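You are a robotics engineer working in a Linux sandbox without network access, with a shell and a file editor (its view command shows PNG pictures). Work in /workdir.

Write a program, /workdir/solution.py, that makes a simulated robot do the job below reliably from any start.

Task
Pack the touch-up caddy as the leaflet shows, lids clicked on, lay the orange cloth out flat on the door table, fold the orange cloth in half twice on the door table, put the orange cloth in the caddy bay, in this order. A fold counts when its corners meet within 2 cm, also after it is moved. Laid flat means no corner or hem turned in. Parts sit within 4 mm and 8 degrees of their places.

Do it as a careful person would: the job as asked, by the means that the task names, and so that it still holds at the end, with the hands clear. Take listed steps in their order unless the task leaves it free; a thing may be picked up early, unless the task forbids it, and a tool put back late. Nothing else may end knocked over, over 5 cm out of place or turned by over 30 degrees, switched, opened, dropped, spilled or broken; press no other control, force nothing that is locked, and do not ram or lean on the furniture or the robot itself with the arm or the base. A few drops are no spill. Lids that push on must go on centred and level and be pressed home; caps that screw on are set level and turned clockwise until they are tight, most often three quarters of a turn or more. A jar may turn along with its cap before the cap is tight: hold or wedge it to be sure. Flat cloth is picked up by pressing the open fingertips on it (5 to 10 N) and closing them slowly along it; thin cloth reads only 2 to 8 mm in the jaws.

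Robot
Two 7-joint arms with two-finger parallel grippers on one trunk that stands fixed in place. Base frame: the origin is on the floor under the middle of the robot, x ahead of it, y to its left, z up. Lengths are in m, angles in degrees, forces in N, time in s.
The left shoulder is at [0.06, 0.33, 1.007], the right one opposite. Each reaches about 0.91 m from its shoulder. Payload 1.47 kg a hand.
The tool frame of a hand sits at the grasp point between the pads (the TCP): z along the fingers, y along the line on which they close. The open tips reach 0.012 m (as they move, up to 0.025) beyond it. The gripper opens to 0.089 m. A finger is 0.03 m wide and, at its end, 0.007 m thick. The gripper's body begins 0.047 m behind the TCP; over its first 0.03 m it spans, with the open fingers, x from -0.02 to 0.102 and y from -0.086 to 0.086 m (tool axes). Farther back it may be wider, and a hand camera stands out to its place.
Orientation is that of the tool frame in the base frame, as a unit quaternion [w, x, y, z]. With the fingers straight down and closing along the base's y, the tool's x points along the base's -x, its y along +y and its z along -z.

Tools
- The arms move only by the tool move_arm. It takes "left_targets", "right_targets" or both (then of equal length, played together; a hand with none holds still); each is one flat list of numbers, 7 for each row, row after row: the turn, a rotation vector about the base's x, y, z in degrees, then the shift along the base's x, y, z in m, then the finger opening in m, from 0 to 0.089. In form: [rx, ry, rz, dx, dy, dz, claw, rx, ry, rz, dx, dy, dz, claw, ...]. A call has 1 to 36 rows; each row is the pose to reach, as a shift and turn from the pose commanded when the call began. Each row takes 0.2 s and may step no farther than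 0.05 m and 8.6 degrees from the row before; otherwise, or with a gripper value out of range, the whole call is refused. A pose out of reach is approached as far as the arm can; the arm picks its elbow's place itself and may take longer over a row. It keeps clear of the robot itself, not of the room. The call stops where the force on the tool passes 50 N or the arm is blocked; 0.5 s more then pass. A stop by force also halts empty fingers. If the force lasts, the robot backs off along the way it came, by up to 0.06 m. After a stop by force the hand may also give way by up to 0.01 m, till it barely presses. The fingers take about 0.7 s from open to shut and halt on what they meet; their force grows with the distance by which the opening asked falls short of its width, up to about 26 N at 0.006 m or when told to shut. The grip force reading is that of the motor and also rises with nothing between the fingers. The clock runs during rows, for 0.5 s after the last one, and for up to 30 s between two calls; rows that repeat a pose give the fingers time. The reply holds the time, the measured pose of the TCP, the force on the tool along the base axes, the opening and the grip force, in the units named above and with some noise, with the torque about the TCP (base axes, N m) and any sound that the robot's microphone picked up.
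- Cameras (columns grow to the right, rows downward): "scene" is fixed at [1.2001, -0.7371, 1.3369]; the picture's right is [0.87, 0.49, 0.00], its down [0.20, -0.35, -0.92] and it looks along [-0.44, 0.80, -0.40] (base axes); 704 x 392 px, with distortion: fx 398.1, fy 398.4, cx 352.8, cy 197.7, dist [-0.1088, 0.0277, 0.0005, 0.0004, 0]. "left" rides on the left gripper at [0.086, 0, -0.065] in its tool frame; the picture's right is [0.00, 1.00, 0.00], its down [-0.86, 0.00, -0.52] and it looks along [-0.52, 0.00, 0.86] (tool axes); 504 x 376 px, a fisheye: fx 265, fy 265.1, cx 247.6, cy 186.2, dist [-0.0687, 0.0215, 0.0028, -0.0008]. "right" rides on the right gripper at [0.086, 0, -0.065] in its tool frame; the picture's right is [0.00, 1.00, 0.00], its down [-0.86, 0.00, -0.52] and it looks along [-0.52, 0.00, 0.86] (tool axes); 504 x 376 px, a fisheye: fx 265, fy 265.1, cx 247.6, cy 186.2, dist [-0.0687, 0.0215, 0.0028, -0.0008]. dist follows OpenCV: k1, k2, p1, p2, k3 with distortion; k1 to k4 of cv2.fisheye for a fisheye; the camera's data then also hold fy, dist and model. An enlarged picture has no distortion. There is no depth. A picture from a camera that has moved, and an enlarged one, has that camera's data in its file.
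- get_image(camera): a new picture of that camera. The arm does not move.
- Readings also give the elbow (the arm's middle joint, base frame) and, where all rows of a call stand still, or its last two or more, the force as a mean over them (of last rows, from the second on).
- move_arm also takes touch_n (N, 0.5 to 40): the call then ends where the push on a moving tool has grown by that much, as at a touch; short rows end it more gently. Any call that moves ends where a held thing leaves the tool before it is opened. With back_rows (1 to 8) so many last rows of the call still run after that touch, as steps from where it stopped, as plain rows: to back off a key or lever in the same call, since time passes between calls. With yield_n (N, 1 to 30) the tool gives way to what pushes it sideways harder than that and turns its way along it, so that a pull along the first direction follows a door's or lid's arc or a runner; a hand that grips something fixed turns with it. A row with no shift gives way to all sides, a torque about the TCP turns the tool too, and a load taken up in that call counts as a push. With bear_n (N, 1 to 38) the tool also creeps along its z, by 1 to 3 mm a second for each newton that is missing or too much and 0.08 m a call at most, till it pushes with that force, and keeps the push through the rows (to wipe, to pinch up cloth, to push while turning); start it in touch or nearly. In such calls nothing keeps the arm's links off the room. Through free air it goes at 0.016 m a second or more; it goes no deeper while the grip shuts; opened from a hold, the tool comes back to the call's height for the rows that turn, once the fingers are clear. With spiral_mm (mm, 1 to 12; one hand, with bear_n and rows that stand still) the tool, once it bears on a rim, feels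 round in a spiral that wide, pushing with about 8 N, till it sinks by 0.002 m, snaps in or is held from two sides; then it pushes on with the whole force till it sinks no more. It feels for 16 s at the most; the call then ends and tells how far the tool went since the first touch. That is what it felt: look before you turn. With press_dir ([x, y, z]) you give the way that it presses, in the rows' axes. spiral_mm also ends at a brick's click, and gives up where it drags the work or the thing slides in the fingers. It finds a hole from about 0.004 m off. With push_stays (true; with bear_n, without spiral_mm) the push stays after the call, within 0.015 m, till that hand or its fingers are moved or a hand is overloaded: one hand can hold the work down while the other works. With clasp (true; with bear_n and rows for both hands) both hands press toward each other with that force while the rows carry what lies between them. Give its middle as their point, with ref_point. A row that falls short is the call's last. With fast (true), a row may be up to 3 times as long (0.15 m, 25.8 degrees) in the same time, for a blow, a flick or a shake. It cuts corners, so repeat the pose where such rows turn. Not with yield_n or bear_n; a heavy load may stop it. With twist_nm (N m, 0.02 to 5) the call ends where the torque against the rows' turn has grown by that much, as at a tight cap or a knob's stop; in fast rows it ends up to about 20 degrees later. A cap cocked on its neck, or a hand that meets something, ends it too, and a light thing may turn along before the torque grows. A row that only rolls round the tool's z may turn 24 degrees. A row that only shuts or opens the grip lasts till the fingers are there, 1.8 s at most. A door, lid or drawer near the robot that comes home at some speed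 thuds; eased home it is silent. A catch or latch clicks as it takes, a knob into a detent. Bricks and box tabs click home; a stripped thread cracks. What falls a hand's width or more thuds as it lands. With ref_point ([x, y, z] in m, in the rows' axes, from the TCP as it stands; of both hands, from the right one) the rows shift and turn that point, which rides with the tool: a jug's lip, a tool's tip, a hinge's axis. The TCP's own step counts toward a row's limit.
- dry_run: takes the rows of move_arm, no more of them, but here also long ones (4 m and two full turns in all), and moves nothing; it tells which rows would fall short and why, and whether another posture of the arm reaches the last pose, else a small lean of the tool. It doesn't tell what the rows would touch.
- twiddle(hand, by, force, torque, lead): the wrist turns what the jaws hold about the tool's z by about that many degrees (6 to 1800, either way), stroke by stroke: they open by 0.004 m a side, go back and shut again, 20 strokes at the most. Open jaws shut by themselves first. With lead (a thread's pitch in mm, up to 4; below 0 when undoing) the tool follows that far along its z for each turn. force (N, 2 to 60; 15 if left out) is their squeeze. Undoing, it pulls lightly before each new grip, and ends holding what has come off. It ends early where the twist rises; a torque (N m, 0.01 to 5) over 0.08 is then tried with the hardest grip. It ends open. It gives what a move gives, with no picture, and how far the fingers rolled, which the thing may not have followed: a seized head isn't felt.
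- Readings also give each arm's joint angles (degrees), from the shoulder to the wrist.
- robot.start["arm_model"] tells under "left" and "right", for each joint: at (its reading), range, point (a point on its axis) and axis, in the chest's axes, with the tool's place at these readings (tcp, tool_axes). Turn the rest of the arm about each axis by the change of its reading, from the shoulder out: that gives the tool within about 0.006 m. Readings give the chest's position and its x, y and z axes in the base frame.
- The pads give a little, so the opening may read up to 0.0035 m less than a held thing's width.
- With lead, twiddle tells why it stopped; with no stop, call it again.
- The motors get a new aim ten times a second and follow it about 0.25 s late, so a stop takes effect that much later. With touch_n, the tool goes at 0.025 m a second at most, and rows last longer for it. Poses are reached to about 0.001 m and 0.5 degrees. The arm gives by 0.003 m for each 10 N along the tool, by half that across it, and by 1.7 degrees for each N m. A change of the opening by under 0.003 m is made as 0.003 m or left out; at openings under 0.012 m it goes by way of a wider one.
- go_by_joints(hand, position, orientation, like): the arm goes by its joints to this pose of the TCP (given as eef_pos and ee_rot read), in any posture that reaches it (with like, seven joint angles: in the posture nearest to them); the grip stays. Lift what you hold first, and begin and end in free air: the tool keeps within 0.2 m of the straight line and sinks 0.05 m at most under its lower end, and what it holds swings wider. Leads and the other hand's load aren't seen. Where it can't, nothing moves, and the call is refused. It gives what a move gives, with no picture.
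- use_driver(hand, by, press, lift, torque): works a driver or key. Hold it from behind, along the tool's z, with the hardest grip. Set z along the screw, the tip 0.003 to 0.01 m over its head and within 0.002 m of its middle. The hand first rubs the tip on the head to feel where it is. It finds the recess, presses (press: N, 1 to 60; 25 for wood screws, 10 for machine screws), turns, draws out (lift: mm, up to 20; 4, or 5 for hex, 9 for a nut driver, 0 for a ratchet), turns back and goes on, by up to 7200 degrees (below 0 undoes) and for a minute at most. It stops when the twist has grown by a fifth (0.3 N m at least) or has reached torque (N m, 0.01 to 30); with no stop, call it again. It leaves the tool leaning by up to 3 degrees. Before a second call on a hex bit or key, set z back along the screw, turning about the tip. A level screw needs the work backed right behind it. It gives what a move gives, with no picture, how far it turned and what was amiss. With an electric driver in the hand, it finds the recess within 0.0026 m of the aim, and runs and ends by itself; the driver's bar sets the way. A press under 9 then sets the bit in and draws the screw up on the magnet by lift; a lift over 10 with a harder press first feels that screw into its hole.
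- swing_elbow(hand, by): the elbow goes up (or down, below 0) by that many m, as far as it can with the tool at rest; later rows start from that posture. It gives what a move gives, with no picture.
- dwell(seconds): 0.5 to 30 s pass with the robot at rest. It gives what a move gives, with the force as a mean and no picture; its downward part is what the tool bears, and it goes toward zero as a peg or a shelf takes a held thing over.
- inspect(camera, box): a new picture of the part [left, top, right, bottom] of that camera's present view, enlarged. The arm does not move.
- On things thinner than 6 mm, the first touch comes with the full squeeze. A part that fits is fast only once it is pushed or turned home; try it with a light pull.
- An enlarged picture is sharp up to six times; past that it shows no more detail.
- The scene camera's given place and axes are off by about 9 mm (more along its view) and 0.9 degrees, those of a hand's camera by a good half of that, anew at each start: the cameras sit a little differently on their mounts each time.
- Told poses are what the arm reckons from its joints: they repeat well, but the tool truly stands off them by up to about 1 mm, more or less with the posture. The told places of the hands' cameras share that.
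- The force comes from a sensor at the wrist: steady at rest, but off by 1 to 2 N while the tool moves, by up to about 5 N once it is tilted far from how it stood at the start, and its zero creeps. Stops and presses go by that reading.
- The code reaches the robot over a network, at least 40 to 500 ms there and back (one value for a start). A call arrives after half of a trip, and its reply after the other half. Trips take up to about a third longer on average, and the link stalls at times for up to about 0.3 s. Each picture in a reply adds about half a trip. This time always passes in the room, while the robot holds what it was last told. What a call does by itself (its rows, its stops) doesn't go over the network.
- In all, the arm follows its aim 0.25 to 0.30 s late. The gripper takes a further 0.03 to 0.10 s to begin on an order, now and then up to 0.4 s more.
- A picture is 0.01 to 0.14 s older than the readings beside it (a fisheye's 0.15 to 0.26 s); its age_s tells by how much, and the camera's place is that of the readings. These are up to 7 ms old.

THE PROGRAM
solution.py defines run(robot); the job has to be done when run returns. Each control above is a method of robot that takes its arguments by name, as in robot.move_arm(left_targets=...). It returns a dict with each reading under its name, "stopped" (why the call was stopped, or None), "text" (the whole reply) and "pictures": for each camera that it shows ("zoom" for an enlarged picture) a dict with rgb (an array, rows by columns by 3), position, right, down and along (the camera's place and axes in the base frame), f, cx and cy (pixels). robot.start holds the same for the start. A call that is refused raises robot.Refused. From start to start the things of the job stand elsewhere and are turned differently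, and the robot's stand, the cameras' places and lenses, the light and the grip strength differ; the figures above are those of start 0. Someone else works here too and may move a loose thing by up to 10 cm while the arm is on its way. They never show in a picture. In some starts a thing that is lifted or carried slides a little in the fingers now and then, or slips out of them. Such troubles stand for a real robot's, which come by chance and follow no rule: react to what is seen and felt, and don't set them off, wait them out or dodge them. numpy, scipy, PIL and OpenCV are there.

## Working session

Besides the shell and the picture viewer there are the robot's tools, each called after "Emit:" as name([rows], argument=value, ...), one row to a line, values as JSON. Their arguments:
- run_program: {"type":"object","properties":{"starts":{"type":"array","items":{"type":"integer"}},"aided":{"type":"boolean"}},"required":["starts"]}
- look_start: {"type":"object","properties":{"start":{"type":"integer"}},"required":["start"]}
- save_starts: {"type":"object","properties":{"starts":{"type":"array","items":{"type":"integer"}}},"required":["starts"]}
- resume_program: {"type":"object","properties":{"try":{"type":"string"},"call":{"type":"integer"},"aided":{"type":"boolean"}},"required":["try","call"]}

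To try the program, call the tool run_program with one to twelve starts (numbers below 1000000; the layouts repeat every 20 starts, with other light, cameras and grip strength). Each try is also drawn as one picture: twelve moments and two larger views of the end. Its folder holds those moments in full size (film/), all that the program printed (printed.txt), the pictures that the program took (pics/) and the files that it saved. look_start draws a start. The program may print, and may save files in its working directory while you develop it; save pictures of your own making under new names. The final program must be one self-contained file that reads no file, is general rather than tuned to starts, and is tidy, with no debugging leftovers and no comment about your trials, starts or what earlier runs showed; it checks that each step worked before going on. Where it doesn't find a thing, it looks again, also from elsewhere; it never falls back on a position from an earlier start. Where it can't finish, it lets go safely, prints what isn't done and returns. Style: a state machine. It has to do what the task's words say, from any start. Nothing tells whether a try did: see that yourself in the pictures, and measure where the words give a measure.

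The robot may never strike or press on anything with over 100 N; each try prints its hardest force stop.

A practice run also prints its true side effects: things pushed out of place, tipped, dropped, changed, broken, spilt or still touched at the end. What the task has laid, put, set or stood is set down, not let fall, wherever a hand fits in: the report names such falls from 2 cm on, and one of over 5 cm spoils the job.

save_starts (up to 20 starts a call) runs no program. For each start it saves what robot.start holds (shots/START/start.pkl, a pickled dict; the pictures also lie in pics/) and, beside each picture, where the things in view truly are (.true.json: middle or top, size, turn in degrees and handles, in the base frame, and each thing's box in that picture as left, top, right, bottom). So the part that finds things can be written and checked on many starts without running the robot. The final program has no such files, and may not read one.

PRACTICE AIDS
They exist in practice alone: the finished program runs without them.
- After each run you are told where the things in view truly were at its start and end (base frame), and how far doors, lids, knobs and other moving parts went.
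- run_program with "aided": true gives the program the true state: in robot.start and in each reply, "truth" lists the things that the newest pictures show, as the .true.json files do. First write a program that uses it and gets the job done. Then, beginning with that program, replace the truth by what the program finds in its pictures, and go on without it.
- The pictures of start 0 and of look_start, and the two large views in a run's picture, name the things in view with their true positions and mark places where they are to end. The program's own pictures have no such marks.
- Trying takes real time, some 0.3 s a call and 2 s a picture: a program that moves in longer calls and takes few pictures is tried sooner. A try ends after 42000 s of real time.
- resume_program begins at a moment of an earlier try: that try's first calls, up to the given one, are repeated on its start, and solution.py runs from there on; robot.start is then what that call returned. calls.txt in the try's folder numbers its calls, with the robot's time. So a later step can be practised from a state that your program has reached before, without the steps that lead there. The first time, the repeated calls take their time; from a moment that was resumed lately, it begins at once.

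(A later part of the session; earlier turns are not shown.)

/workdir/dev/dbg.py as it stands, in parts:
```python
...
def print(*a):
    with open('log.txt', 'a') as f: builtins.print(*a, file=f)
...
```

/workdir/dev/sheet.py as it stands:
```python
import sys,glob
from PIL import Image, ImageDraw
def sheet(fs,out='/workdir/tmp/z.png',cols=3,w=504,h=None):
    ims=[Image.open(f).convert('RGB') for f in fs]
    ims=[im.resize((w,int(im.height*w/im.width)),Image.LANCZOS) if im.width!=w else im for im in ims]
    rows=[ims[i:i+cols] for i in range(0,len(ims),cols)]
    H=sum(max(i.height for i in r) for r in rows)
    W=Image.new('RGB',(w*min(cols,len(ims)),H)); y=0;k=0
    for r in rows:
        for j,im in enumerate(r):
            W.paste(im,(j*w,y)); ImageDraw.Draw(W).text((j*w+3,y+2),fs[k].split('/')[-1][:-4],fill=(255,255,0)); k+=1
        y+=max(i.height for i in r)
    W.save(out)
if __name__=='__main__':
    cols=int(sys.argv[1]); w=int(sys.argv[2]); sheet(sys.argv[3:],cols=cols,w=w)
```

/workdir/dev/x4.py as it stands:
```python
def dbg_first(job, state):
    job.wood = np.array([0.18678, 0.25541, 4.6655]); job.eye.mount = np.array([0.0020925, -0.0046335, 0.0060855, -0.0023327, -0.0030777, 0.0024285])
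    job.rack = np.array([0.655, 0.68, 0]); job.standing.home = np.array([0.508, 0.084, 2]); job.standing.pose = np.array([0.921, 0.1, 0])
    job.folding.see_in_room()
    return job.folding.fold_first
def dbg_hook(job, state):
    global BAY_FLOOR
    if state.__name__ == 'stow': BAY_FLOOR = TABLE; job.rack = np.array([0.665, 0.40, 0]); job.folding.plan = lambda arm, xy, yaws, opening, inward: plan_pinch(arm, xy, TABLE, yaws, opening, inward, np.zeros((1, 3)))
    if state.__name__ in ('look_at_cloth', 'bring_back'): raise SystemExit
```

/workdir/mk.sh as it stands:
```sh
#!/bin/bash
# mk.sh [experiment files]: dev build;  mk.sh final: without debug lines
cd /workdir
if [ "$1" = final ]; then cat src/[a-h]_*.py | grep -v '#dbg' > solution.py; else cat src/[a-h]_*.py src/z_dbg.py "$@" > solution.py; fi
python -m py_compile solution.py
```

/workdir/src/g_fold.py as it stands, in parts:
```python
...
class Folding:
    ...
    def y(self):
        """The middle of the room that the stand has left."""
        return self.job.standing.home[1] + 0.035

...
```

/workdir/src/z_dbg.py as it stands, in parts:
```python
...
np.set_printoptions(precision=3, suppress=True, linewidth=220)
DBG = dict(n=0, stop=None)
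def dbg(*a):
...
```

```bash
cd /workdir; cat src/g_fold.py
```

```text
class Standing:
    """The states that slide the leaflet's stand out of the way and back."""

    PARKED = 0.925

    def __init__(self, job):
        self.job, self.rig, self.eye = job, job.rig, job.eye
        self.pose = self.home = self.goal = self.then = None
        self.slides = 0

    def find(self):
        """Looks for the stand where it should be, then from other places."""
        expected = self.pose if self.pose is not None else np.array([0.5, self.job.rack[1] - 0.58])
        models = [(BOARD[[3, 0, 1, 2]], 0.62, 0.58), (PLATE, 0.52, 0.84)]
        for aside, (corners, camera_x, x) in product((0, 0.15, -0.15), models[::1 if expected[0] < 0.72 else -1]):
            y = expected[1] + aside
            self.rig.go(self.rig.left, (*self.eye.pose([camera_x, y + 0.04, 1.38], 0, 25), WIDE), still=1)
            view = self.eye.look((0.65, y), (0.35, 0.42), TABLE + 0.1)
            pose = spot_stand(view, self.job.wood, corners, (x, y), (0.2, 0.2))
            dbg_stand(self, pose)  #dbg
            if pose is not None:
                self.pose = pose
                return
        raise Trouble('the leaflet was not found')

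    def note_place(self):
        self.find()
        self.home = self.pose
        return self.job.folding.find_heap

    def park(self):
        self.goal, self.then, self.slides = np.array([self.PARKED, self.home[1] + 0.015, 0]), self.job.folding.look_at_cloth, 0
        return self.check

    def bring_back(self):
        self.goal, self.then, self.slides = self.home, self.job.withdraw, 0
        return self.check

    def check(self):
        self.find()
        if length(self.pose[:2] - self.goal[:2]) < 0.02 and abs(self.pose[2] - self.goal[2]) < 6:
            return self.then
        self.slides += 1
        if self.slides > 4:
            raise Trouble('the leaflet cannot be slid')
        return self.slide

    def slide(self):
        """The right hand takes the stand by its gusset from behind and slides it along the table."""
        rig, arm = self.rig, self.rig.right
        blocked = rig.go(arm, (*gusset_hold(self.pose, 0.13), 0.06), gusset_hold(self.pose, 0.04), gusset_hold(self.pose), still=1)
        if not blocked:
            rig.go(arm, (None, None, 0), still=1)
            dbg('gusset', arm.width)  #dbg
            if 0.001 < arm.width < 0.007:
                way = self.goal - self.pose
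                aside = np.array([0, max(self.pose[1], self.goal[1]), 0])
                between = [(self.pose + share * way) * (1, 0, 1) + aside for share in (0.08, 0.92)]
                if not rig.go(arm, *map(gusset_hold, [*between, self.goal]), step=0.035):
                    self.pose = self.goal
        rig.go(arm, (None, None, 0.05), (None, None), (arm.p - 0.11 * arm.R[:, 2], None))
        if arm.p[0] > 0.6:
            rest = self.job.folding.right_rest
            rig.go(arm, (rest[0] + (0.13, 0.1, -0.02), rest[1]))
            rig.swing(arm, *rest, self.job.RIGHT_POSTURE)
        return self.check

    def is_clear_of(self, outline):
        """Whether the stand can slide away without running into the cloth."""
        return outline.rim[:, 1].min() > placed(self.home, STAND_HALF * (1, 1))[1] + 0.01


class Folding:
    """The states that lay the cloth out, fold it and put it into the bay."""

    MOST_LAYS = 22

    def __init__(self, job):
        self.job, self.rig, self.eye = job, job.rig, job.eye
        self.left, self.right = job.rig.arms
        self.outline = self.pinches = None
        self.last, self.let_go_at = None, np.zeros((0, 2))   # the last kind of lay, and where it ended
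        self.lays = self.square_lays = self.failures = 0
        self.folds = 0
        self.flat = self.stowed = False
        self.chance = np.random.default_rng(0)

    @property
    def y(self):
        """The middle of the room that the stand has left."""
        return self.job.standing.home[1] + 0.035

    @property
    def right_rest(self):
        return np.array([0.42, self.y - 0.4, 1.17]), tool(0, 30)

    # ---- looking

    def see(self, ys, z=TABLE):
        """The cloth's outline, from the first of these places along the table that shows all of it."""
        for y in ys:
            plans = {self.left: [(*self.eye.pose([0.52, y, 1.36], 0, 26), WIDE)]}
            if self.job.standing.pose[0] > 0.8:
                plans[self.right] = [(*self.right_rest, WIDE)]
            self.rig.move(plans, still=1)
            plan = Map(self.eye.look((0.68, y), (0.3, 0.34)), (0.68, y), (0.3, 0.34), z, 0.003)
            mask = cloth_mask(plan, self.job.wood)
            if mask.sum() * plan.cell ** 2 > 0.005 and not mask[:, :4].any() and not mask[:, -4:].any():
                low, high = plan.grid[mask > 0].min(0), plan.grid[mask > 0].max(0)
                middle, half = (low + high) / 2, (high - low) / 2 + 0.025
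                plan = Map(self.eye.look(middle, half), middle, half, z)
                self.outline = Outline(plan, cloth_mask(plan, self.job.wood))
                dbg_cloth(self)  #dbg
                return self.outline
        raise Trouble('the cloth was not found')

    def see_in_room(self):
        return self.see(self.y + np.array([0, 0.2, 0.45, -0.12]))

    # ---- pinching and letting go

    def plan(self, arm, xy, yaws, opening, inward=(0, 0)):
        floor = ground(self.job.rack, xy)
        cloud = np.vstack([self.job.packing.obstacles(), stand_cloud(self.job.standing.pose)])
        return plan_pinch(arm, xy, floor, yaws, opening, inward, cloud) if floor < RACK_TOP else None

    def pinch(self, pinches):
        """Presses the open fingertips on the cloth, closes them along it and lifts a little. Lets go again unless every hand holds."""
        rig, opening = self.rig, pinches[0].opening
        approaches = {pinch.arm: [(*pinch.arm.carrying(pinch.xy - 0.001 * pinch.tilt * along(pinch.yaw), 0.1, pinch.yaw, pinch.tilt * along(pinch.yaw)), opening),
                                  pinch.pose(0.03, opening)] for pinch in pinches}
        if rig.move(approaches):
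            self.raise_hands(pinches)
            return False
        closing = [(-0.0035, claw) for claw in np.linspace(opening, 0, int(opening / 0.0052) + 1)]
        steps = [(0.008, opening), (-0.0035, opening), *closing, (-0.0035, 0), (0.004, 0), (0.004, 0), (0.014, 0), (0.03, 0)]
        stopped = rig.move({pinch.arm: [pinch.pose(*step) for step in steps] for pinch in pinches})
        dbg('pinch', stopped, [(np.round(p.xy, 3).tolist(), round(p.yaw), p.tilt, p.arm.width) for p in pinches])  #dbg
        if stopped or min(pinch.arm.width for pinch in pinches) < HOLDING:
            self.unpinch(pinches)
            return False
        return True

    def unpinch(self, pinches):
        """A pinch played backwards: the pressing fingertips draw the gathered cloth flat again."""
        claws = np.arange(0.006, pinches[0].opening + 0.009, 0.007)
        steps = [(0.006, 0), (-0.0012, 0), *[(-0.0012, claw) for claw in claws], (-0.0012, claws[-1]), (0.02, claws[-1])]
        self.rig.move({pinch.arm: [pinch.pose(*step) for step in steps] for pinch in pinches}, step=0.03)
        self.raise_hands(pinches)

    def raise_hands(self, pinches):
        self.rig.move({pinch.arm: [(at(pinch.arm.p, TABLE + 0.13), None)] for pinch in pinches})

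    def release_at(self, arm, xy, yaw, inward, floor=TABLE, least_tilt=0):
        tilt = max(arm.least_tilt(xy - 0.03 * inward, floor, yaw), arm.least_tilt(xy, floor, yaw), least_tilt)
        return Pinch(arm, xy - ONE_LAYER / 2 * inward, floor, yaw, tilt, ONE_LAYER, inward)

    # ---- laying the cloth out

    def count_lay(self):
        self.lays += 1
        if self.lays > self.MOST_LAYS:
            raise Trouble('the cloth could not be laid out and folded neatly')

    def pinch_a_tip(self):
        """With the left hand, pinches the sharpest tip that lies far from where the cloth was last held."""
        outline = self.outline
        origin = self.let_go_at.mean(0) if len(self.let_go_at) else outline.middle
        choices = []
        for tip in outline.tips:
            yaws = [yaw for yaw in wrap(around(heading(tip.inward) + 90, 75), 180)]
            for inset in (0.03, 0.045, 0.06, 0.08):
                pinch = self.plan(self.left, tip.xy + inset * tip.inward, yaws, ONE_LAYER)
                if pinch and outline.depth(pinch.xy) > 0.006:
                    choices.append((abs(tip.angle - 92) + 1000 * inset - 400 * length(tip.xy - origin) + 15 * self.failures * self.chance.normal(), pinch))
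                    break
        if not choices:
            raise Trouble('no part of the cloth is within reach')
        pinch = min(choices, key=lambda choice: choice[0])[1]
        return self.pinch([pinch])

    def lay_from_one_hand(self, start, end):
        """Lets the cloth hang from the left hand over one spot and draws it out along the table to another."""
        arm, way = self.left, unit(end - start)
        self.rig.go(arm, arm.carrying(arm.p[:2], 0.15, heading(arm.R[:, 0])), arm.carrying((arm.p[:2] + start) / 2, 0.46, 0), arm.carrying(start, 0.46, 0), still=2)
        self.rig.go(arm, arm.carrying(start + 0.02 * way, 0.4, 0), arm.carrying(end - 0.07 * way, 0.035, 0), arm.carrying(end, 0.008, 0), step=0.04)
        self.rig.go(arm, (None, None, 0.04), (None, None), (arm.p + at(0.02 * way, 0.1), None))
        self.last, self.let_go_at = 'one hand', end[None]

    def find_heap(self):
        """Takes the cloth out of the stand's way, into the lane between the stand and the caddy."""
        lane = (self.job.standing.home[1] + STAND_HALF[1] + self.job.rack[1] - BAY_HALF[1]) / 2 + 0.01
        outline = self.see(lane + np.array([-0.05, 0.2, -0.3]))
        if self.job.standing.is_clear_of(outline):
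            return self.job.standing.park
        self.count_lay()
        if self.pinch_a_tip():
            self.lay_from_one_hand(np.array([0.43, lane]), np.array([0.84, lane]))
        else:
            self.failures += 1
        return self.find_heap

    def look_at_cloth(self):
        """Decides what the cloth needs next in order to lie flat."""
        before = self.outline.share
        outline = self.see_in_room()
        self.folds = 0
        self.flat = outline.share > 0.95 and outline.sides.min() > SIDE - 0.018 and outline.gaps.max() < 0.0065 + 0.001 * self.square_lays
        if self.flat:
            return self.fold_first
        self.count_lay()
        self.failures = self.failures + 1 if abs(outline.share - before) < 0.04 else 0
        for kind, a, b in self.holds():
            if (a - b) @ (0.25, 1) < 0:
                a, b = b, a
            yaws = around(heading(a - b) - 90, 45 if kind == 'square' else 75)
            self.pinches = [self.plan(self.left, a, yaws, ONE_LAYER, b - a), self.plan(self.right, b, yaws, ONE_LAYER, a - b)]
            if all(self.pinches):
                self.last = kind
                return self.lay_from_both_hands
        return self.lay_anew

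    def holds(self):
        """Pairs of spots for the two hands, the most promising first: the ends of a hem where one shows, else those of a diagonal."""
        outline = self.outline

        def at_hem(a, b):
            way = unit(b - a)
            return a + 0.03 * way + 0.012 * turned(way, 90), b - 0.03 * way + 0.012 * turned(way, 90)

        if outline.share > 0.7:
            corners = np.where(outline.gaps[:, None] < 0.02, outline.corners, outline.nearest(outline.corners))
            just_held = (length(corners[:, None] - self.let_go_at) < 0.08).any(1) & (self.last != 'one hand')

            def doubt(i):
                return max(outline.gaps[i - 1], outline.gaps[i], 0.022) + 0.008 * just_held[[i - 1, i]].sum() + 0.025 * abs(unit(corners[i] - corners[i - 1])[0])

            for i in sorted(range(4), key=lambda i: doubt(i) + 0.004 * self.failures * self.chance.normal()):
                if max(outline.gaps[i - 1], outline.gaps[i]) < 0.05:
                    yield 'square', *at_hem(corners[i - 1], corners[i])
        for doubt, a, b in sorted(outline.hems(), key=lambda hem: hem[0]):
            if doubt < (7 if self.last == 'diagonal' else 2.2) and self.last != 'hem':
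                yield 'hem', *at_hem(a, b)
        a, b = outline.ends()
        if length(b - a) > 0.335 and self.last != 'diagonal':
            yield 'diagonal', a + 0.03 * unit(b - a), b - 0.03 * unit(b - a)

    def lay_anew(self):
        if self.pinch_a_tip():
            self.lay_from_one_hand(np.array([0.59, self.y + 0.28]), np.array([0.59, self.y - 0.18]))
        return self.look_at_cloth

    def pair(self, middle, angle, apart, height, yaws=(-90, -90), lean=(0, 0), splay=0):
        """Poses of both hands on a line at that angle, the left one ahead; their yaws count from the line."""
        return {arm: arm.carrying(middle + side * apart / 2 * along(angle), height, angle + yaw, lean - side * splay * along(angle))
                for arm, side, yaw in zip(self.rig.arms, (1, -1), yaws)}

    def carry(self, pairs, **options):
        return self.rig.move({arm: [pair[arm] for pair in pairs] for arm in self.rig.arms}, **options)

    def lay_from_both_hands(self):
        """Hangs the cloth from both hands, pulls it taut and draws it out on the table, the same face up."""
        rig, (a, b) = self.rig, (pinch.held for pinch in self.pinches)
        if not self.pinch(self.pinches):
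            self.last = None
            return self.look_at_cloth
        angle, apart, middle = heading(a - b), length(a - b) - 0.008, (a + b) / 2
        toward_robot = (self.outline.middle - middle) @ along(angle - 90) > -0.02
        top, height = np.array([0.69 if toward_robot else 0.5, self.y]), 0.27 if self.last == 'diagonal' else 0.335
        outward = np.array([10.0, 0])
        self.carry([self.pair((middle + top) / 2, (angle + 90) / 2, apart, 0.6 * height, lean=outward), self.pair(top, 90, apart, height, lean=2 * outward)], still=1)
        before, spread = self.left.p[1] - self.right.p[1], np.array([0, (0.38 - apart) / 2, 0])
        if min(self.left.width, self.right.width) > HOLDING:
            rig.move({self.left: [(self.left.p + spread, None)], self.right: [(self.right.p - spread, None)]}, step=0.02, touch_n=2)
            apart += self.left.p[1] - self.right.p[1] - before - 0.003
        dbg('taut', self.last, toward_robot, round(apart, 3), self.left.width, self.right.width)  #dbg
        drop = 0.3 if apart < 0.26 else 0.24
        way = np.array([-1.0 if toward_robot else 1.0, 0])
        start, end = np.array([0.605, self.y]) + np.outer((-1, 1), way) * (drop / 2 + 0.012)
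        start, end = (start, end) if toward_robot else (start - 0.018 * way, end - 0.018 * way)
        path = [(start, drop + 0.03)] * 3 + [(start + 0.012 * way, drop), (end - 0.03 * way, 0.022), (end, 0.008)]
        self.carry([self.pair(xy, 90, apart, height, lean=outward) for xy, height in path], step=0.04)
        self.let_go_at = end + np.outer((1, -1), (0, apart / 2))
        self.unpinch([self.release_at(arm, xy, 0, unit(end - xy), least_tilt=0 if toward_robot else 8) for arm, xy in zip(rig.arms, self.let_go_at)])
        self.square_lays += self.last == 'square'
        return self.look_at_cloth

    # ---- folding

    def fold(self, facing, inset, opening, yaws, splay, angle, crease):
        """Lifts the cloth by its midline, so that the halves hang together, turns that line to `angle` and draws the cloth out with its crease at a spot."""
        a, b = self.outline.midline(facing)
        line, way = heading(a - b), along(angle + 90)
        a, b = a - inset * along(line), b + inset * along(line)
        pinches = [self.plan(arm, xy, [line + yaw], opening) for arm, xy, yaw in zip(self.rig.arms, (a, b), yaws)]
        if not all(pinches) or not self.pinch(pinches):
            return False

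        def pair(xy, angle, height, lean=0):
            return self.pair(xy, angle, length(a - b) - 0.001, height, yaws, -lean * way, splay)

        drop, middle = (SIDE - opening) / 2, (a + b) / 2
        end = crease - opening / 2 * way
        start = end - (drop + 0.03) * way
        lift = [pair(middle, line, drop + 0.03)] + [pair(middle + share * (start - middle), line + share * (angle - line), drop + 0.03) for share in (1 / 3, 2 / 3, 1)]
        self.carry(lift, step=0.025, still=2)
        dbg_shot(self, 'up', start)  #dbg
        self.carry([pair(start + 0.015 * way, angle, drop), pair(end - 0.035 * way, angle, 0.028, 30), pair(end, angle, 0.011, 35)], step=0.025)
        dbg('folded', self.left.width, self.right.width)  #dbg
        leaving = [(0.004, 0, 0.012), (0.01, 0, 0.018), (0.024, 0.006, 0.018), (0.045, 0.025, 0.018), (0.06, 0.1, 0.018)]
        self.rig.move({arm: [(arm.p + at(ahead * way, rise), None, claw) for ahead, rise, claw in leaving] for arm in self.rig.arms})
        self.last, self.let_go_at = None, np.zeros((0, 2))
        return True

    def fold_first(self):
        if self.fold(90, 0.013, 0.05, (0, 0), 0, 35, np.array([0.58, self.y - 0.035]) + SIDE / 4 * along(125)):
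            return self.check_first_fold
        self.count_lay()
        return self.lay_anew if self.chance.random() < 0.3 else self.look_at_cloth

    def check_first_fold(self):
        outline = self.see_in_room()
        short, long = np.sort(outline.sides).reshape(2, 2)
        if abs(outline.share - 0.5) < 0.05 and short.max() < SIDE / 2 + 0.018 and abs(long - SIDE).max() < 0.02 and outline.gaps.max() < 0.014:
            self.folds = 1
            return self.fold_second
        return self.look_at_cloth

    def fold_second(self):
        if self.fold(125, 0.013, ALL_LAYERS, (0, -180), 0, 90, np.array([0.48, self.y])):
            return self.check_second_fold
        self.count_lay()
        return self.check_first_fold

    def check_second_fold(self):
        outline = self.see_in_room()
        if abs(outline.share - 0.26) < 0.04 and abs(outline.sides - SIDE / 2).max() < 0.025:
            self.folds = 2
            return self.stow
        return self.look_at_cloth

    # ---- into the bay

    def stow(self):
        """Carries the folded cloth by its closed corner, where all layers are joined, and draws it out along the bay's diagonal."""
        rig, arm, outline, rack = self.rig, self.left, self.outline, self.job.rack
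        closed = (outline.corners @ along(135)).argmax()
        inward = unit(outline.corners[closed - 2] - outline.corners[closed])
        tip = outline.corners[closed] + outline.gaps[closed] * inward
        pinch = self.plan(arm, tip + 0.024 * inward, [heading(inward) + 90], ONE_LAYER, inward)
        if not pinch or not self.pinch([pinch]):
            self.count_lay()
            return self.check_second_fold
        drop, way, yaw = length(outline.corners[closed - 2] - pinch.held), along(rack[2] - 48), rack[2] - 138
        end = placed(rack, BAY_MIDDLE) + (drop - SIDE / 8 ** 0.5 - 0.008) * way
        start = end - (drop + 0.012) * way
        floor = BAY_FLOOR - TABLE
        rig.go(arm, arm.carrying(pinch.held + 0.6 * drop * inward, 0.75 * drop, pinch.yaw), arm.carrying(pinch.held + drop * inward, drop + 0.06, pinch.yaw), step=0.025)
        dbg_shot(self, 'lifted', arm.p)  #dbg
        rig.go(arm, *[arm.carrying(arm.p[:2] + share * (start - arm.p[:2]), drop + 0.06, pinch.yaw + share * (yaw - pinch.yaw)) for share in (1 / 3, 2 / 3, 1)], step=0.025, still=3)
        dbg_shot(self, 'over', start)  #dbg
        rig.go(arm, arm.carrying(start, drop + floor + 0.02, yaw), arm.carrying(start + 0.01 * way, drop + floor, yaw),
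               arm.carrying(end - 0.02 * way, floor + 0.028, yaw), arm.carrying(end, floor + 0.012, yaw), step=0.02)
        dbg('stowed', arm.width)  #dbg
        self.unpinch([Pinch(arm, end + 0.014 * way, BAY_FLOOR + 0.002, yaw, 0, 0.028, -way)])
        rig.go(arm, arm.carrying(arm.p[:2], 0.3, 0))
        return self.check_bay

    def check_bay(self):
        rack = self.job.rack
        outline = self.see(rack[1] + np.array([0, -0.3, -0.55]), BAY_FLOOR + 0.004)
        inside = (abs(own(rack, outline.rim) - BAY_MIDDLE) < BAY_HALF + 0.006).all()
        self.stowed = inside and abs(outline.share - 0.25) < 0.05
        return self.job.standing.bring_back if self.stowed else self.look_at_cloth
```

```bash
cd /workdir; ./mk.sh dev/x4.py; nproc; free -g
```

```text
2
               total        used        free      shared  buff/cache   available
Mem:               3           0           3           0           0           3
Swap:              0           0           0
```

Emit:
resume_program(try="runs/014_start4", call=83, aided=true)

```text
start 4: the program crashed; ended at 226 s after 5 calls; force stops 0; side effects: none; picture: runs/019_start4/film.png
truly, at the start (base frame, m): white touch-up jar middle [0.47, 0.748, 0.906], turned 90.0 degrees; white wax stick middle [0.59, 0.68, 0.892], turned 90.0 degrees; sage touch-up jar middle [0.47, 0.612, 0.906], turned 90.0 degrees; sage wax stick middle [0.613, 0.806, 0.887], turned -2.0 degrees; walnut touch-up jar middle [0.47, 0.68, 0.906], turned 90.0 degrees; walnut wax stick middle [0.59, 0.612, 0.892], turned 90.0 degrees; stain marker middle [0.5, 0.646, 0.921], turned 90.0 degrees; jar lid middle [0.53, 0.612, 0.891], turned 90.0 degrees; jar lid middle [0.53, 0.68, 0.891], turned 90.0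 degrees; jar lid middle [0.53, 0.748, 0.891], turned 90.0 degrees; orange cloth middle [0.735, 0.378, 0.9], its own corners [[0.754, 0.342, 0.881], [0.822, 0.417, 0.881], [0.772, 0.451, 0.926], [0.63, 0.272, 0.881]], 28% lying open; door table top [0.7, 0.5, 0.88], turned 90.0 degrees; caddy bay top [0.53, 0.68, 0.885], turned 90.0 degrees; leaflet middle [0.508, 0.084, 1.013], turned 92.0 degrees; teal t-shirt middle [0.556, -0.252, 0.918], its own corners (two of the hem, then the upper outer ends) [[0.637, -0.264, 0.882], [0.548, -0.279, 0.881], [0.537, -0.152, 0.881], [0.61, -0.327, 0.882]], the middle of its top edge [0.468, -0.192, 0.882], 16% lying open
truly, at the end (base frame, m): white touch-up jar middle [0.47, 0.748, 0.906], turned 90.0 degrees; white wax stick middle [0.59, 0.68, 0.892], turned 90.0 degrees; sage touch-up jar middle [0.47, 0.612, 0.906], turned 90.0 degrees; sage wax stick middle [0.613, 0.806, 0.887], turned -2.0 degrees; walnut touch-up jar middle [0.47, 0.68, 0.906], turned 90.0 degrees; walnut wax stick middle [0.59, 0.612, 0.892], turned 90.0 degrees; stain marker middle [0.5, 0.646, 0.921], turned 90.0 degrees; jar lid middle [0.53, 0.612, 0.891], turned 90.0 degrees; jar lid middle [0.53, 0.68, 0.891], turned 90.0 degrees; jar lid middle [0.53, 0.748, 0.891], turned 90.0 degrees; orange cloth middle [0.609, 0.123, 0.881], its own corners [[0.767, 0.273, 0.882], [0.458, 0.274, 0.881], [0.454, -0.03, 0.881], [0.761, -0.04, 0.886]], 98% lying open; door table top [0.7, 0.5, 0.88], turned 90.0 degrees; caddy bay top [0.53, 0.68, 0.885], turned 90.0 degrees; teal t-shirt middle [0.556, -0.252, 0.918], its own corners (two of the hem, then the upper outer ends) [[0.637, -0.264, 0.882], [0.548, -0.279, 0.881], [0.537, -0.152, 0.881], [0.61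, -0.327, 0.882]], the middle of its top edge [0.468, -0.192, 0.882], 16% lying open
Traceback (most recent call last):
  File "solution.py", line 1384, in run
    state = dbg_begin(job, state)  #dbg
  File "solution.py", line 1440, in dbg_begin
    return dbg_first(job, state)
  File "solution.py", line 1446, in dbg_first
    job.folding.see_in_room()
    ~~~~~~~~~~~~~~~~~~~~~~~^^
  File "solution.py", line 1082, in see_in_room
    return self.see(self.y + np.array([0, 0.2, 0.45, -0.12]))
           ~~~~~~~~^^^^^^^^^^^^^^^^^^^^^^^^^^^^^^^^^^^^^^^^^^
  File "solution.py", line 1077, in see
    dbg_cloth(self)  #dbg
    ~~~~~~~~~^^^^^^
  File "solution.py", line 1418, in dbg_cloth
    dbg('SEE', DBG['n'], DBG['state'], s.last, 't', s.rig.reply['time_s'], 'share %.3f' % o.share, 'sides', (o.sides * 1e3).round(), 'gaps', (o.gaps * 1e3).round(), c and c['lies_open'], 'd', (np.array([length(a - b) for a, b in combinations(C, 2)]) * 1e3).round(), 'z', (C[:, 2] * 1e3 - 880).round())
                         ~~~^^^^^^^^^
KeyError: 'state'
```

```bash
cd /workdir; sed -i "s/DBG = dict(n=0, stop=None)/DBG = dict(n=0, stop=None, state='')/" src/z_dbg.py; ./mk.sh dev/x4.py
```

```text
(no output)
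```

Emit:
resume_program(try="runs/014_start4", call=83, aided=true)

```text
start 4: the program ran to its end; ended at 320 s after 36 calls; force stops 0; side effects: none; picture: runs/020_start4/film.png
truly, at the start (base frame, m): white touch-up jar middle [0.47, 0.748, 0.906], turned 90.0 degrees; white wax stick middle [0.59, 0.68, 0.892], turned 90.0 degrees; sage touch-up jar middle [0.47, 0.612, 0.906], turned 90.0 degrees; sage wax stick middle [0.613, 0.806, 0.887], turned -2.0 degrees; walnut touch-up jar middle [0.47, 0.68, 0.906], turned 90.0 degrees; walnut wax stick middle [0.59, 0.612, 0.892], turned 90.0 degrees; stain marker middle [0.5, 0.646, 0.921], turned 90.0 degrees; jar lid middle [0.53, 0.612, 0.891], turned 90.0 degrees; jar lid middle [0.53, 0.68, 0.891], turned 90.0 degrees; jar lid middle [0.53, 0.748, 0.891], turned 90.0 degrees; orange cloth middle [0.735, 0.378, 0.9], its own corners [[0.754, 0.342, 0.881], [0.822, 0.417, 0.881], [0.772, 0.451, 0.926], [0.63, 0.272, 0.881]], 28% lying open; door table top [0.7, 0.5, 0.88], turned 90.0 degrees; caddy bay top [0.53, 0.68, 0.885], turned 90.0 degrees; leaflet middle [0.508, 0.084, 1.013], turned 92.0 degrees; teal t-shirt middle [0.556, -0.252, 0.918], its own corners (two of the hem, then the upper outer ends) [[0.637, -0.264, 0.882], [0.548, -0.279, 0.881], [0.537, -0.152, 0.881], [0.61, -0.327, 0.882]], the middle of its top edge [0.468, -0.192, 0.882], 16% lying open
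truly, at the end (base frame, m): white touch-up jar middle [0.47, 0.748, 0.906], turned 90.0 degrees; white wax stick middle [0.59, 0.68, 0.892], turned 90.0 degrees; sage touch-up jar middle [0.47, 0.612, 0.906], turned 90.0 degrees; sage wax stick middle [0.613, 0.806, 0.887], turned -2.0 degrees; walnut touch-up jar middle [0.47, 0.68, 0.906], turned 90.0 degrees; walnut wax stick middle [0.59, 0.612, 0.892], turned 90.0 degrees; stain marker middle [0.5, 0.646, 0.921], turned 90.0 degrees; jar lid middle [0.53, 0.612, 0.891], turned 90.0 degrees; jar lid middle [0.53, 0.68, 0.891], turned 90.0 degrees; jar lid middle [0.53, 0.748, 0.891], turned 90.0 degrees; orange cloth middle [0.54, 0.418, 0.89], its own corners [[0.431, 0.414, 0.883], [0.455, 0.395, 0.882], [0.501, 0.535, 0.881], [0.531, 0.54, 0.881]], 26% lying open; door table top [0.7, 0.5, 0.88], turned 90.0 degrees; caddy bay top [0.53, 0.68, 0.885], turned 90.0 degrees; teal t-shirt middle [0.556, -0.252, 0.918], its own corners (two of the hem, then the upper outer ends) [[0.637, -0.264, 0.882], [0.548, -0.279, 0.881], [0.537, -0.152, 0.881], [0.61, -0.327, 0.882]], the middle of its top edge [0.468, -0.192, 0.882], 16% lying open
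```

```bash
cd /workdir; cat runs/020_start4/log.txt; ls runs/020_start4; python dev/sheet.py 4 400 runs/020_start4/see*.png
```

```text
SEE 0  None t 225.2 share 1.013 sides [320. 314. 320. 314.] gaps [10.  1.  6. 11.] 0.98 d [309. 436. 313. 304. 436. 307.] z [2. 1. 1. 6.]
> fold_first 225.2
pinch None [([0.61, 0.267], 89, np.float64(0.0), 0.002), ([0.606, -0.019], 89, np.float64(0.0), 0.002)]
SHOT 1 up 0.002 0.002 [[0.766, 0.09, 0.905], [0.76, 0.085, 0.903], [0.525, -0.098, 0.899], [0.522, -0.105, 0.9]]
folded 0.002 0.002
> check_first_fold 253.2
SEE 2 check_first_fold None t 256.4 share 0.519 sides [323. 158. 323. 158.] gaps [5. 3. 7. 5.] 0.51 d [ 21. 311. 317. 301. 306.   6.] z [4. 4. 1. 2.]
> fold_second 256.4
pinch None [([0.549, 0.129], 125, np.float64(0.0), 0.0029), ([0.623, 0.022], -55, np.float64(0.0), 0.0029)]
SHOT 3 up 0.0029 0.0029 [[0.67, 0.042, 0.908], [0.683, 0.069, 0.906], [0.652, 0.046, 0.905], [0.653, 0.043, 0.908]]
folded 0.0029 0.0029
> check_second_fold 282.5
SEE 4 check_second_fold None t 286.0 share 0.270 sides [172. 163. 172. 163.] gaps [17.  4. 17. 15.] 0.26 d [24.  6. 11. 30. 34.  9.] z [ 5. 15.  1.  1.]
> stow 286.0
pinch None [([0.51, 0.173], 47, np.float64(0.0), 0.0023)]
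SHOT 5 lifted 0.0023 0.0887 [[0.688, 0.075, 0.962], [0.697, 0.071, 0.971], [0.601, 0.011, 0.906], [0.605, 0.007, 0.907]]
SHOT 6 over 0.0023 0.0887 [[0.432, 0.457, 0.959], [0.423, 0.461, 0.967], [0.502, 0.522, 0.903], [0.5, 0.526, 0.904]]
stowed 0.0023
> check_bay 317.3
SEE 7 check_bay None t 319.2 share 0.258 sides [191. 176. 191. 176.] gaps [31. 19. 30. 36.] 0.26 d [ 31. 140. 161. 147. 164.  30.] z [3. 2. 1. 1.]
> look_at_cloth 319.2
calls.txt
film
film.png
log.txt
pics
printed.txt
see00.png
see01.png
see02.png
see03.png
see04.png
see05.png
see06.png
see07.png
solution.py
```

View /workdir/tmp/z.png

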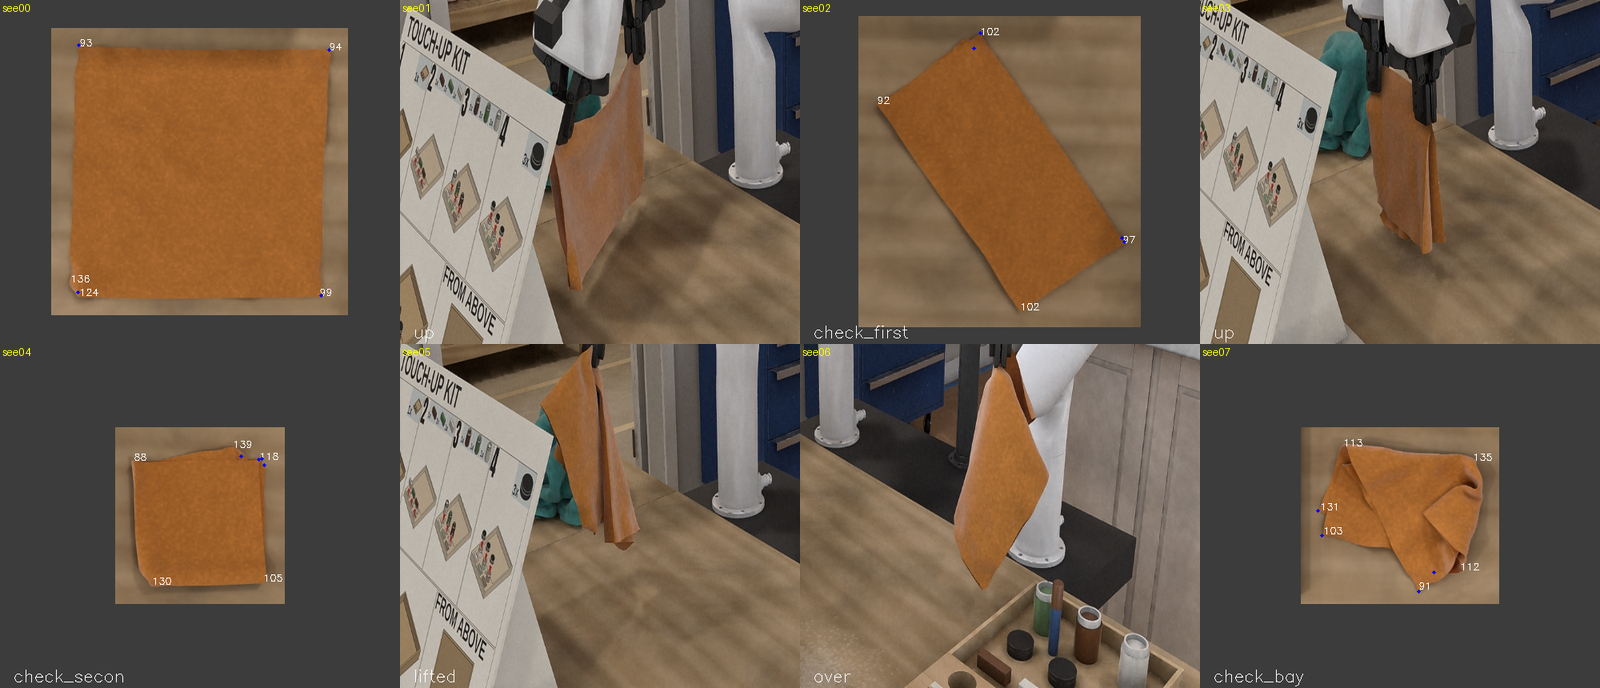

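```bash
cd /workdir
ls runs/020_start4/pics runs/020_start4/film; cat runs/020_start4/calls.txt | tail -40; python dev/sheet.py 3 530 runs/020_start4/see00.png runs/020_start4/see02.png runs/020_start4/see04.png runs/020_start4/see01.png runs/020_start4/see03.png runs/020_start4/see06.png
```

```text
runs/020_start4/film:
00_219s.png
01_224s.png
02_224s.png
03_242s.png
04_256s.png
05_256s.png
06_273s.png
07_273s.png
08_290s.png
09_309s.png
10_309s.png
11_320s.png

runs/020_start4/pics:
112_left.json
112_left.png
113_scene.json
113_scene.png
115_zoom.json
115_zoom.png
116_zoom.json
116_zoom.png
121_zoom.json
121_zoom.png
126_zoom.json
126_zoom.png
127_zoom.json
127_zoom.png
132_zoom.json
132_zoom.png
136_zoom.json
136_zoom.png
137_zoom.json
137_zoom.png
142_zoom.json
142_zoom.png
144_zoom.json
144_zoom.png
151_zoom.json
151_zoom.png
152_zoom.json
152_zoom.png
80 216.3 s move_arm
81 216.6 s inspect
82 218.9 s move_arm
83 223.0 s move_arm
84 223.3 s get_image
85 223.8 s get_image
86 225.2 s move_arm
87 225.5 s inspect
88 226.0 s inspect
89 230.7 s move_arm
90 242.0 s move_arm
91 246.6 s move_arm
92 246.9 s inspect
93 251.0 s move_arm
94 253.2 s move_arm
95 256.4 s move_arm
96 256.8 s inspect
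97 257.2 s inspect
98 262.1 s move_arm
99 272.8 s move_arm
100 277.1 s move_arm
101 277.4 s inspect
102 280.4 s move_arm
103 282.5 s move_arm
104 286.0 s move_arm
105 286.3 s inspect
106 286.8 s inspect
107 289.8 s move_arm
108 293.8 s move_arm
109 297.0 s move_arm
110 297.3 s inspect
111 304.0 s move_arm
112 304.3 s inspect
113 308.8 s move_arm
114 311.6 s move_arm
115 312.9 s move_arm
116 317.3 s move_arm
117 319.2 s move_arm
118 319.5 s inspect
119 320.0 s inspect
```

View /workdir/runs/020_start4/film.png

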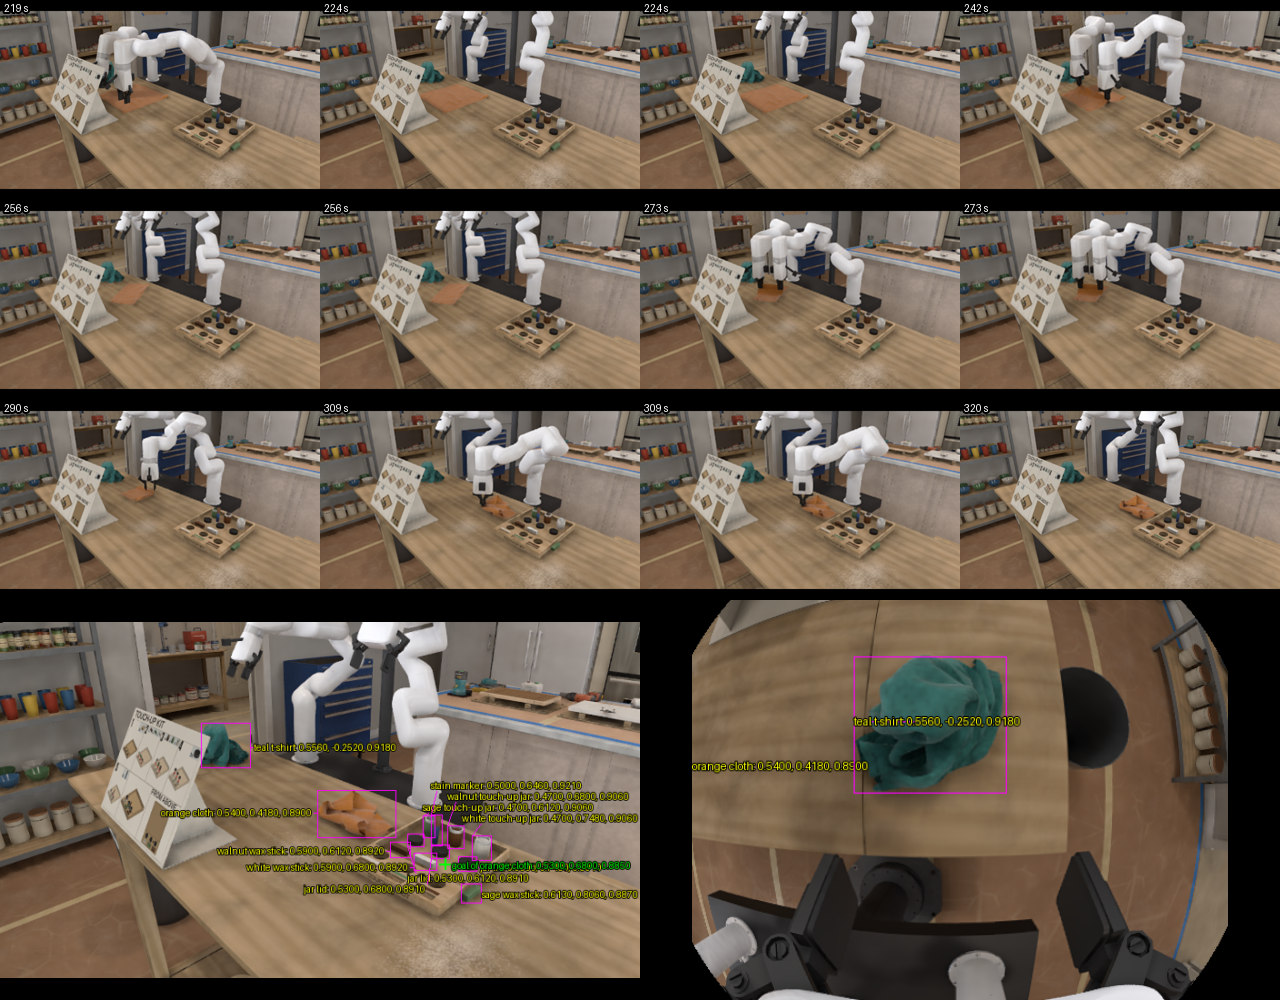

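```bash
cd /workdir; python - <<'E'
import cv2, numpy as np
R='runs/020_start4/pics/'
a=cv2.imread(R+'116_zoom.png'); b=cv2.imread(R+'127_zoom.png'); c=cv2.imread(R+'137_zoom.png'); print(a.shape,b.shape,c.shape)
def f(x): return cv2.resize(x,(520,int(520*x.shape[0]/x.shape[1])))
ims=[f(x) for x in (a,b,c)]
h=max(i.shape[0] for i in ims)
cv2.imwrite('tmp/z.png',np.hstack([np.pad(i,((0,h-i.shape[0]),(0,0),(0,0))) for i in ims]))
E
cat dev/kin.py; cat tmp/fake.py; cat tmp/t4.py
```

```text
(504, 504, 3) (504, 504, 3) (504, 504, 3)
import numpy as np, pickle
from scipy.spatial.transform import Rotation as Rot
from scipy.optimize import least_squares
class Arm:
    def __init__(s, start, side):
        m=start['arm_model'][side]
        s.at=np.radians(m['at']); s.rng=np.radians(m['range'])
        c=np.array(start['chest position'])
        s.pt=np.array(m['point'])+c; s.ax=np.array(m['axis']); s.ax/=np.linalg.norm(s.ax,axis=1)[:,None]
        s.tcp=np.array(m['tcp'])+c; s.R0=np.array(m['tool_axes']).T
    def fk(s,q):
        R=np.eye(3); t=np.zeros(3); pts=[]
        for i in range(7):
            pts.append(R@s.pt[i]+t)
            Ri=Rot.from_rotvec(s.ax[i]*(q[i]-s.at[i])).as_matrix()
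            t=t+R@(s.pt[i]-Ri@s.pt[i]); R=R@Ri
        return R@s.tcp+t, R@s.R0, np.array(pts)
    def ik(s,p,R,q0=None):
        q0=s.at if q0 is None else q0
        def f(q):
            a,b,_=s.fk(q)
            return np.r_[a-p,0.2*Rot.from_matrix(b@R.T).as_rotvec(),1e-3*(q-q0)]
        r=least_squares(f,q0,bounds=(s.rng[:,0],s.rng[:,1]))
        return r.x,np.linalg.norm(r.fun[:6])
def tool(yaw,tilt):
    # yaw: heading of the lean; closing axis horizontal
    return Rot.from_euler('z',yaw,degrees=True).as_matrix()@Rot.from_euler('y',-tilt,degrees=True).as_matrix()@np.diag([-1.,1,-1])
if __name__=='__main__':
    st=pickle.load(open('/workdir/shots/3/start.pkl','rb'))
    L=Arm(st,'left')
    print(np.round(L.pt,4),L.tcp)
    for name,p,yaws in [('slot hi',(0.695,0.75,0.91),(0,90)),('slot hi up',(0.695,0.75,0.98),(0,90)),('jar hi',(0.655,0.75,0.93),(0,35)),('jar hi up',(0.655,0.75,1.0),(0,35)),('stick out',(0.65,0.82,0.9),(0,40,90)),('c',(0.8,0.35,0.9),(0,)),('c',(0.85,0.35,0.9),(0,)),('c',(0.9,0.35,0.9),(0,)),('c',(0.85,0.55,0.9),(15,)),('c',(0.85,0.15,0.9),(-15,))]:
        for yaw in yaws:
            for tilt in range(0,70,3):
                q,e=L.ik(np.array(p),tool(yaw,tilt))
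                if e<1.5e-3 and False: pass
                a,b,_=L.fk(q)
                if np.linalg.norm(a-p)<3e-4:
                    print(name,p,'yaw',yaw,'min tilt',tilt,np.round(np.degrees(q)));break
            else: print(name,p,yaw,'none')
import sys,glob,json,pickle,os; exec(open('/workdir/solution.py').read())
def dbg(*a): print(*a)
class FakeRobot:
    Refused=KeyError
    def __init__(s):
        s.start=pickle.load(open('/workdir/shots/0/start.pkl','rb')); s.st=dict(s.start); s.st['stopped']=None; s.t=0
    def move_arm(s,**kw):
        for side in ('left','right'):
            if side+'_targets' in kw:
                rows=np.reshape(kw[side+'_targets'],(-1,7)); d=np.diff(np.vstack([np.zeros(7),rows]),axis=0); assert np.linalg.norm(d[:,3:6],axis=1).max()<0.05
                Rs=Rot.from_rotvec(np.vstack([np.zeros(3),rows[:,:3]]),degrees=True); assert np.degrees((Rs[1:]*Rs[:-1].inv()).magnitude()).max()<8.6
                r=rows[-1]; w,x,y,z=s.st[side+'_ee_rot']; x,y,z,w=(Rot.from_rotvec(r[:3],degrees=True)*Rot.from_quat([x,y,z,w])).as_quat()
                s.st[side+'_ee_rot']=[w,x,y,z]; s.st[side+'_eef_pos']=np.array(s.st[side+'_eef_pos'])+r[3:6]; s.st[side+'_width']=max(r[6],0.002); n=len(rows)
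        s.st['time_s']+=n*0.2+0.7; return dict(s.st)
    def go_by_joints(s,hand,position,orientation,like): s.st[hand+'_eef_pos']=position; s.st[hand+'_ee_rot']=orientation; return dict(s.st)
    def inspect(s,**k): return {'pictures':{'zoom':dict(s.start['pictures']['left'])}}
def outline(f,wy=0.119):
    im=cv2.imread('/workdir/'+f)[...,::-1].astype(np.float32); o=Map.__new__(Map); o.cell=0.001; o.origin=np.array([0.84,wy+0.28]); rows,cols=np.indices(im.shape[:2]); o.grid=o.xy(np.dstack([cols,rows])); o.rgb=im; o.seen=im.max(2)>0
    return Outline(o,cloth_mask(o,np.median(tints(im[50:,:60].reshape(-1,3)),0)))
os.chdir('/workdir/tmp')
exec(open('/workdir/tmp/fake.py').read())
seq=iter(['runs/014_start4/see08.png','runs/013_start4/see05.png','runs/013_start11/see07.png','runs/013_start11/see07.png'])
def see(s,*a):
    s.outline=outline(next(seq)); o=s.outline; print('see',o.share,o.sides,o.gaps); return o
Folding.see=see
rb=FakeRobot(); rb.go_by_joints('left',[.5,.1,1.27],[0,1,0,0],0); rb.go_by_joints('right',[.42,-.3,1.17],[0,1,0,0],0); rb.start.update(rb.st); run(rb)
```

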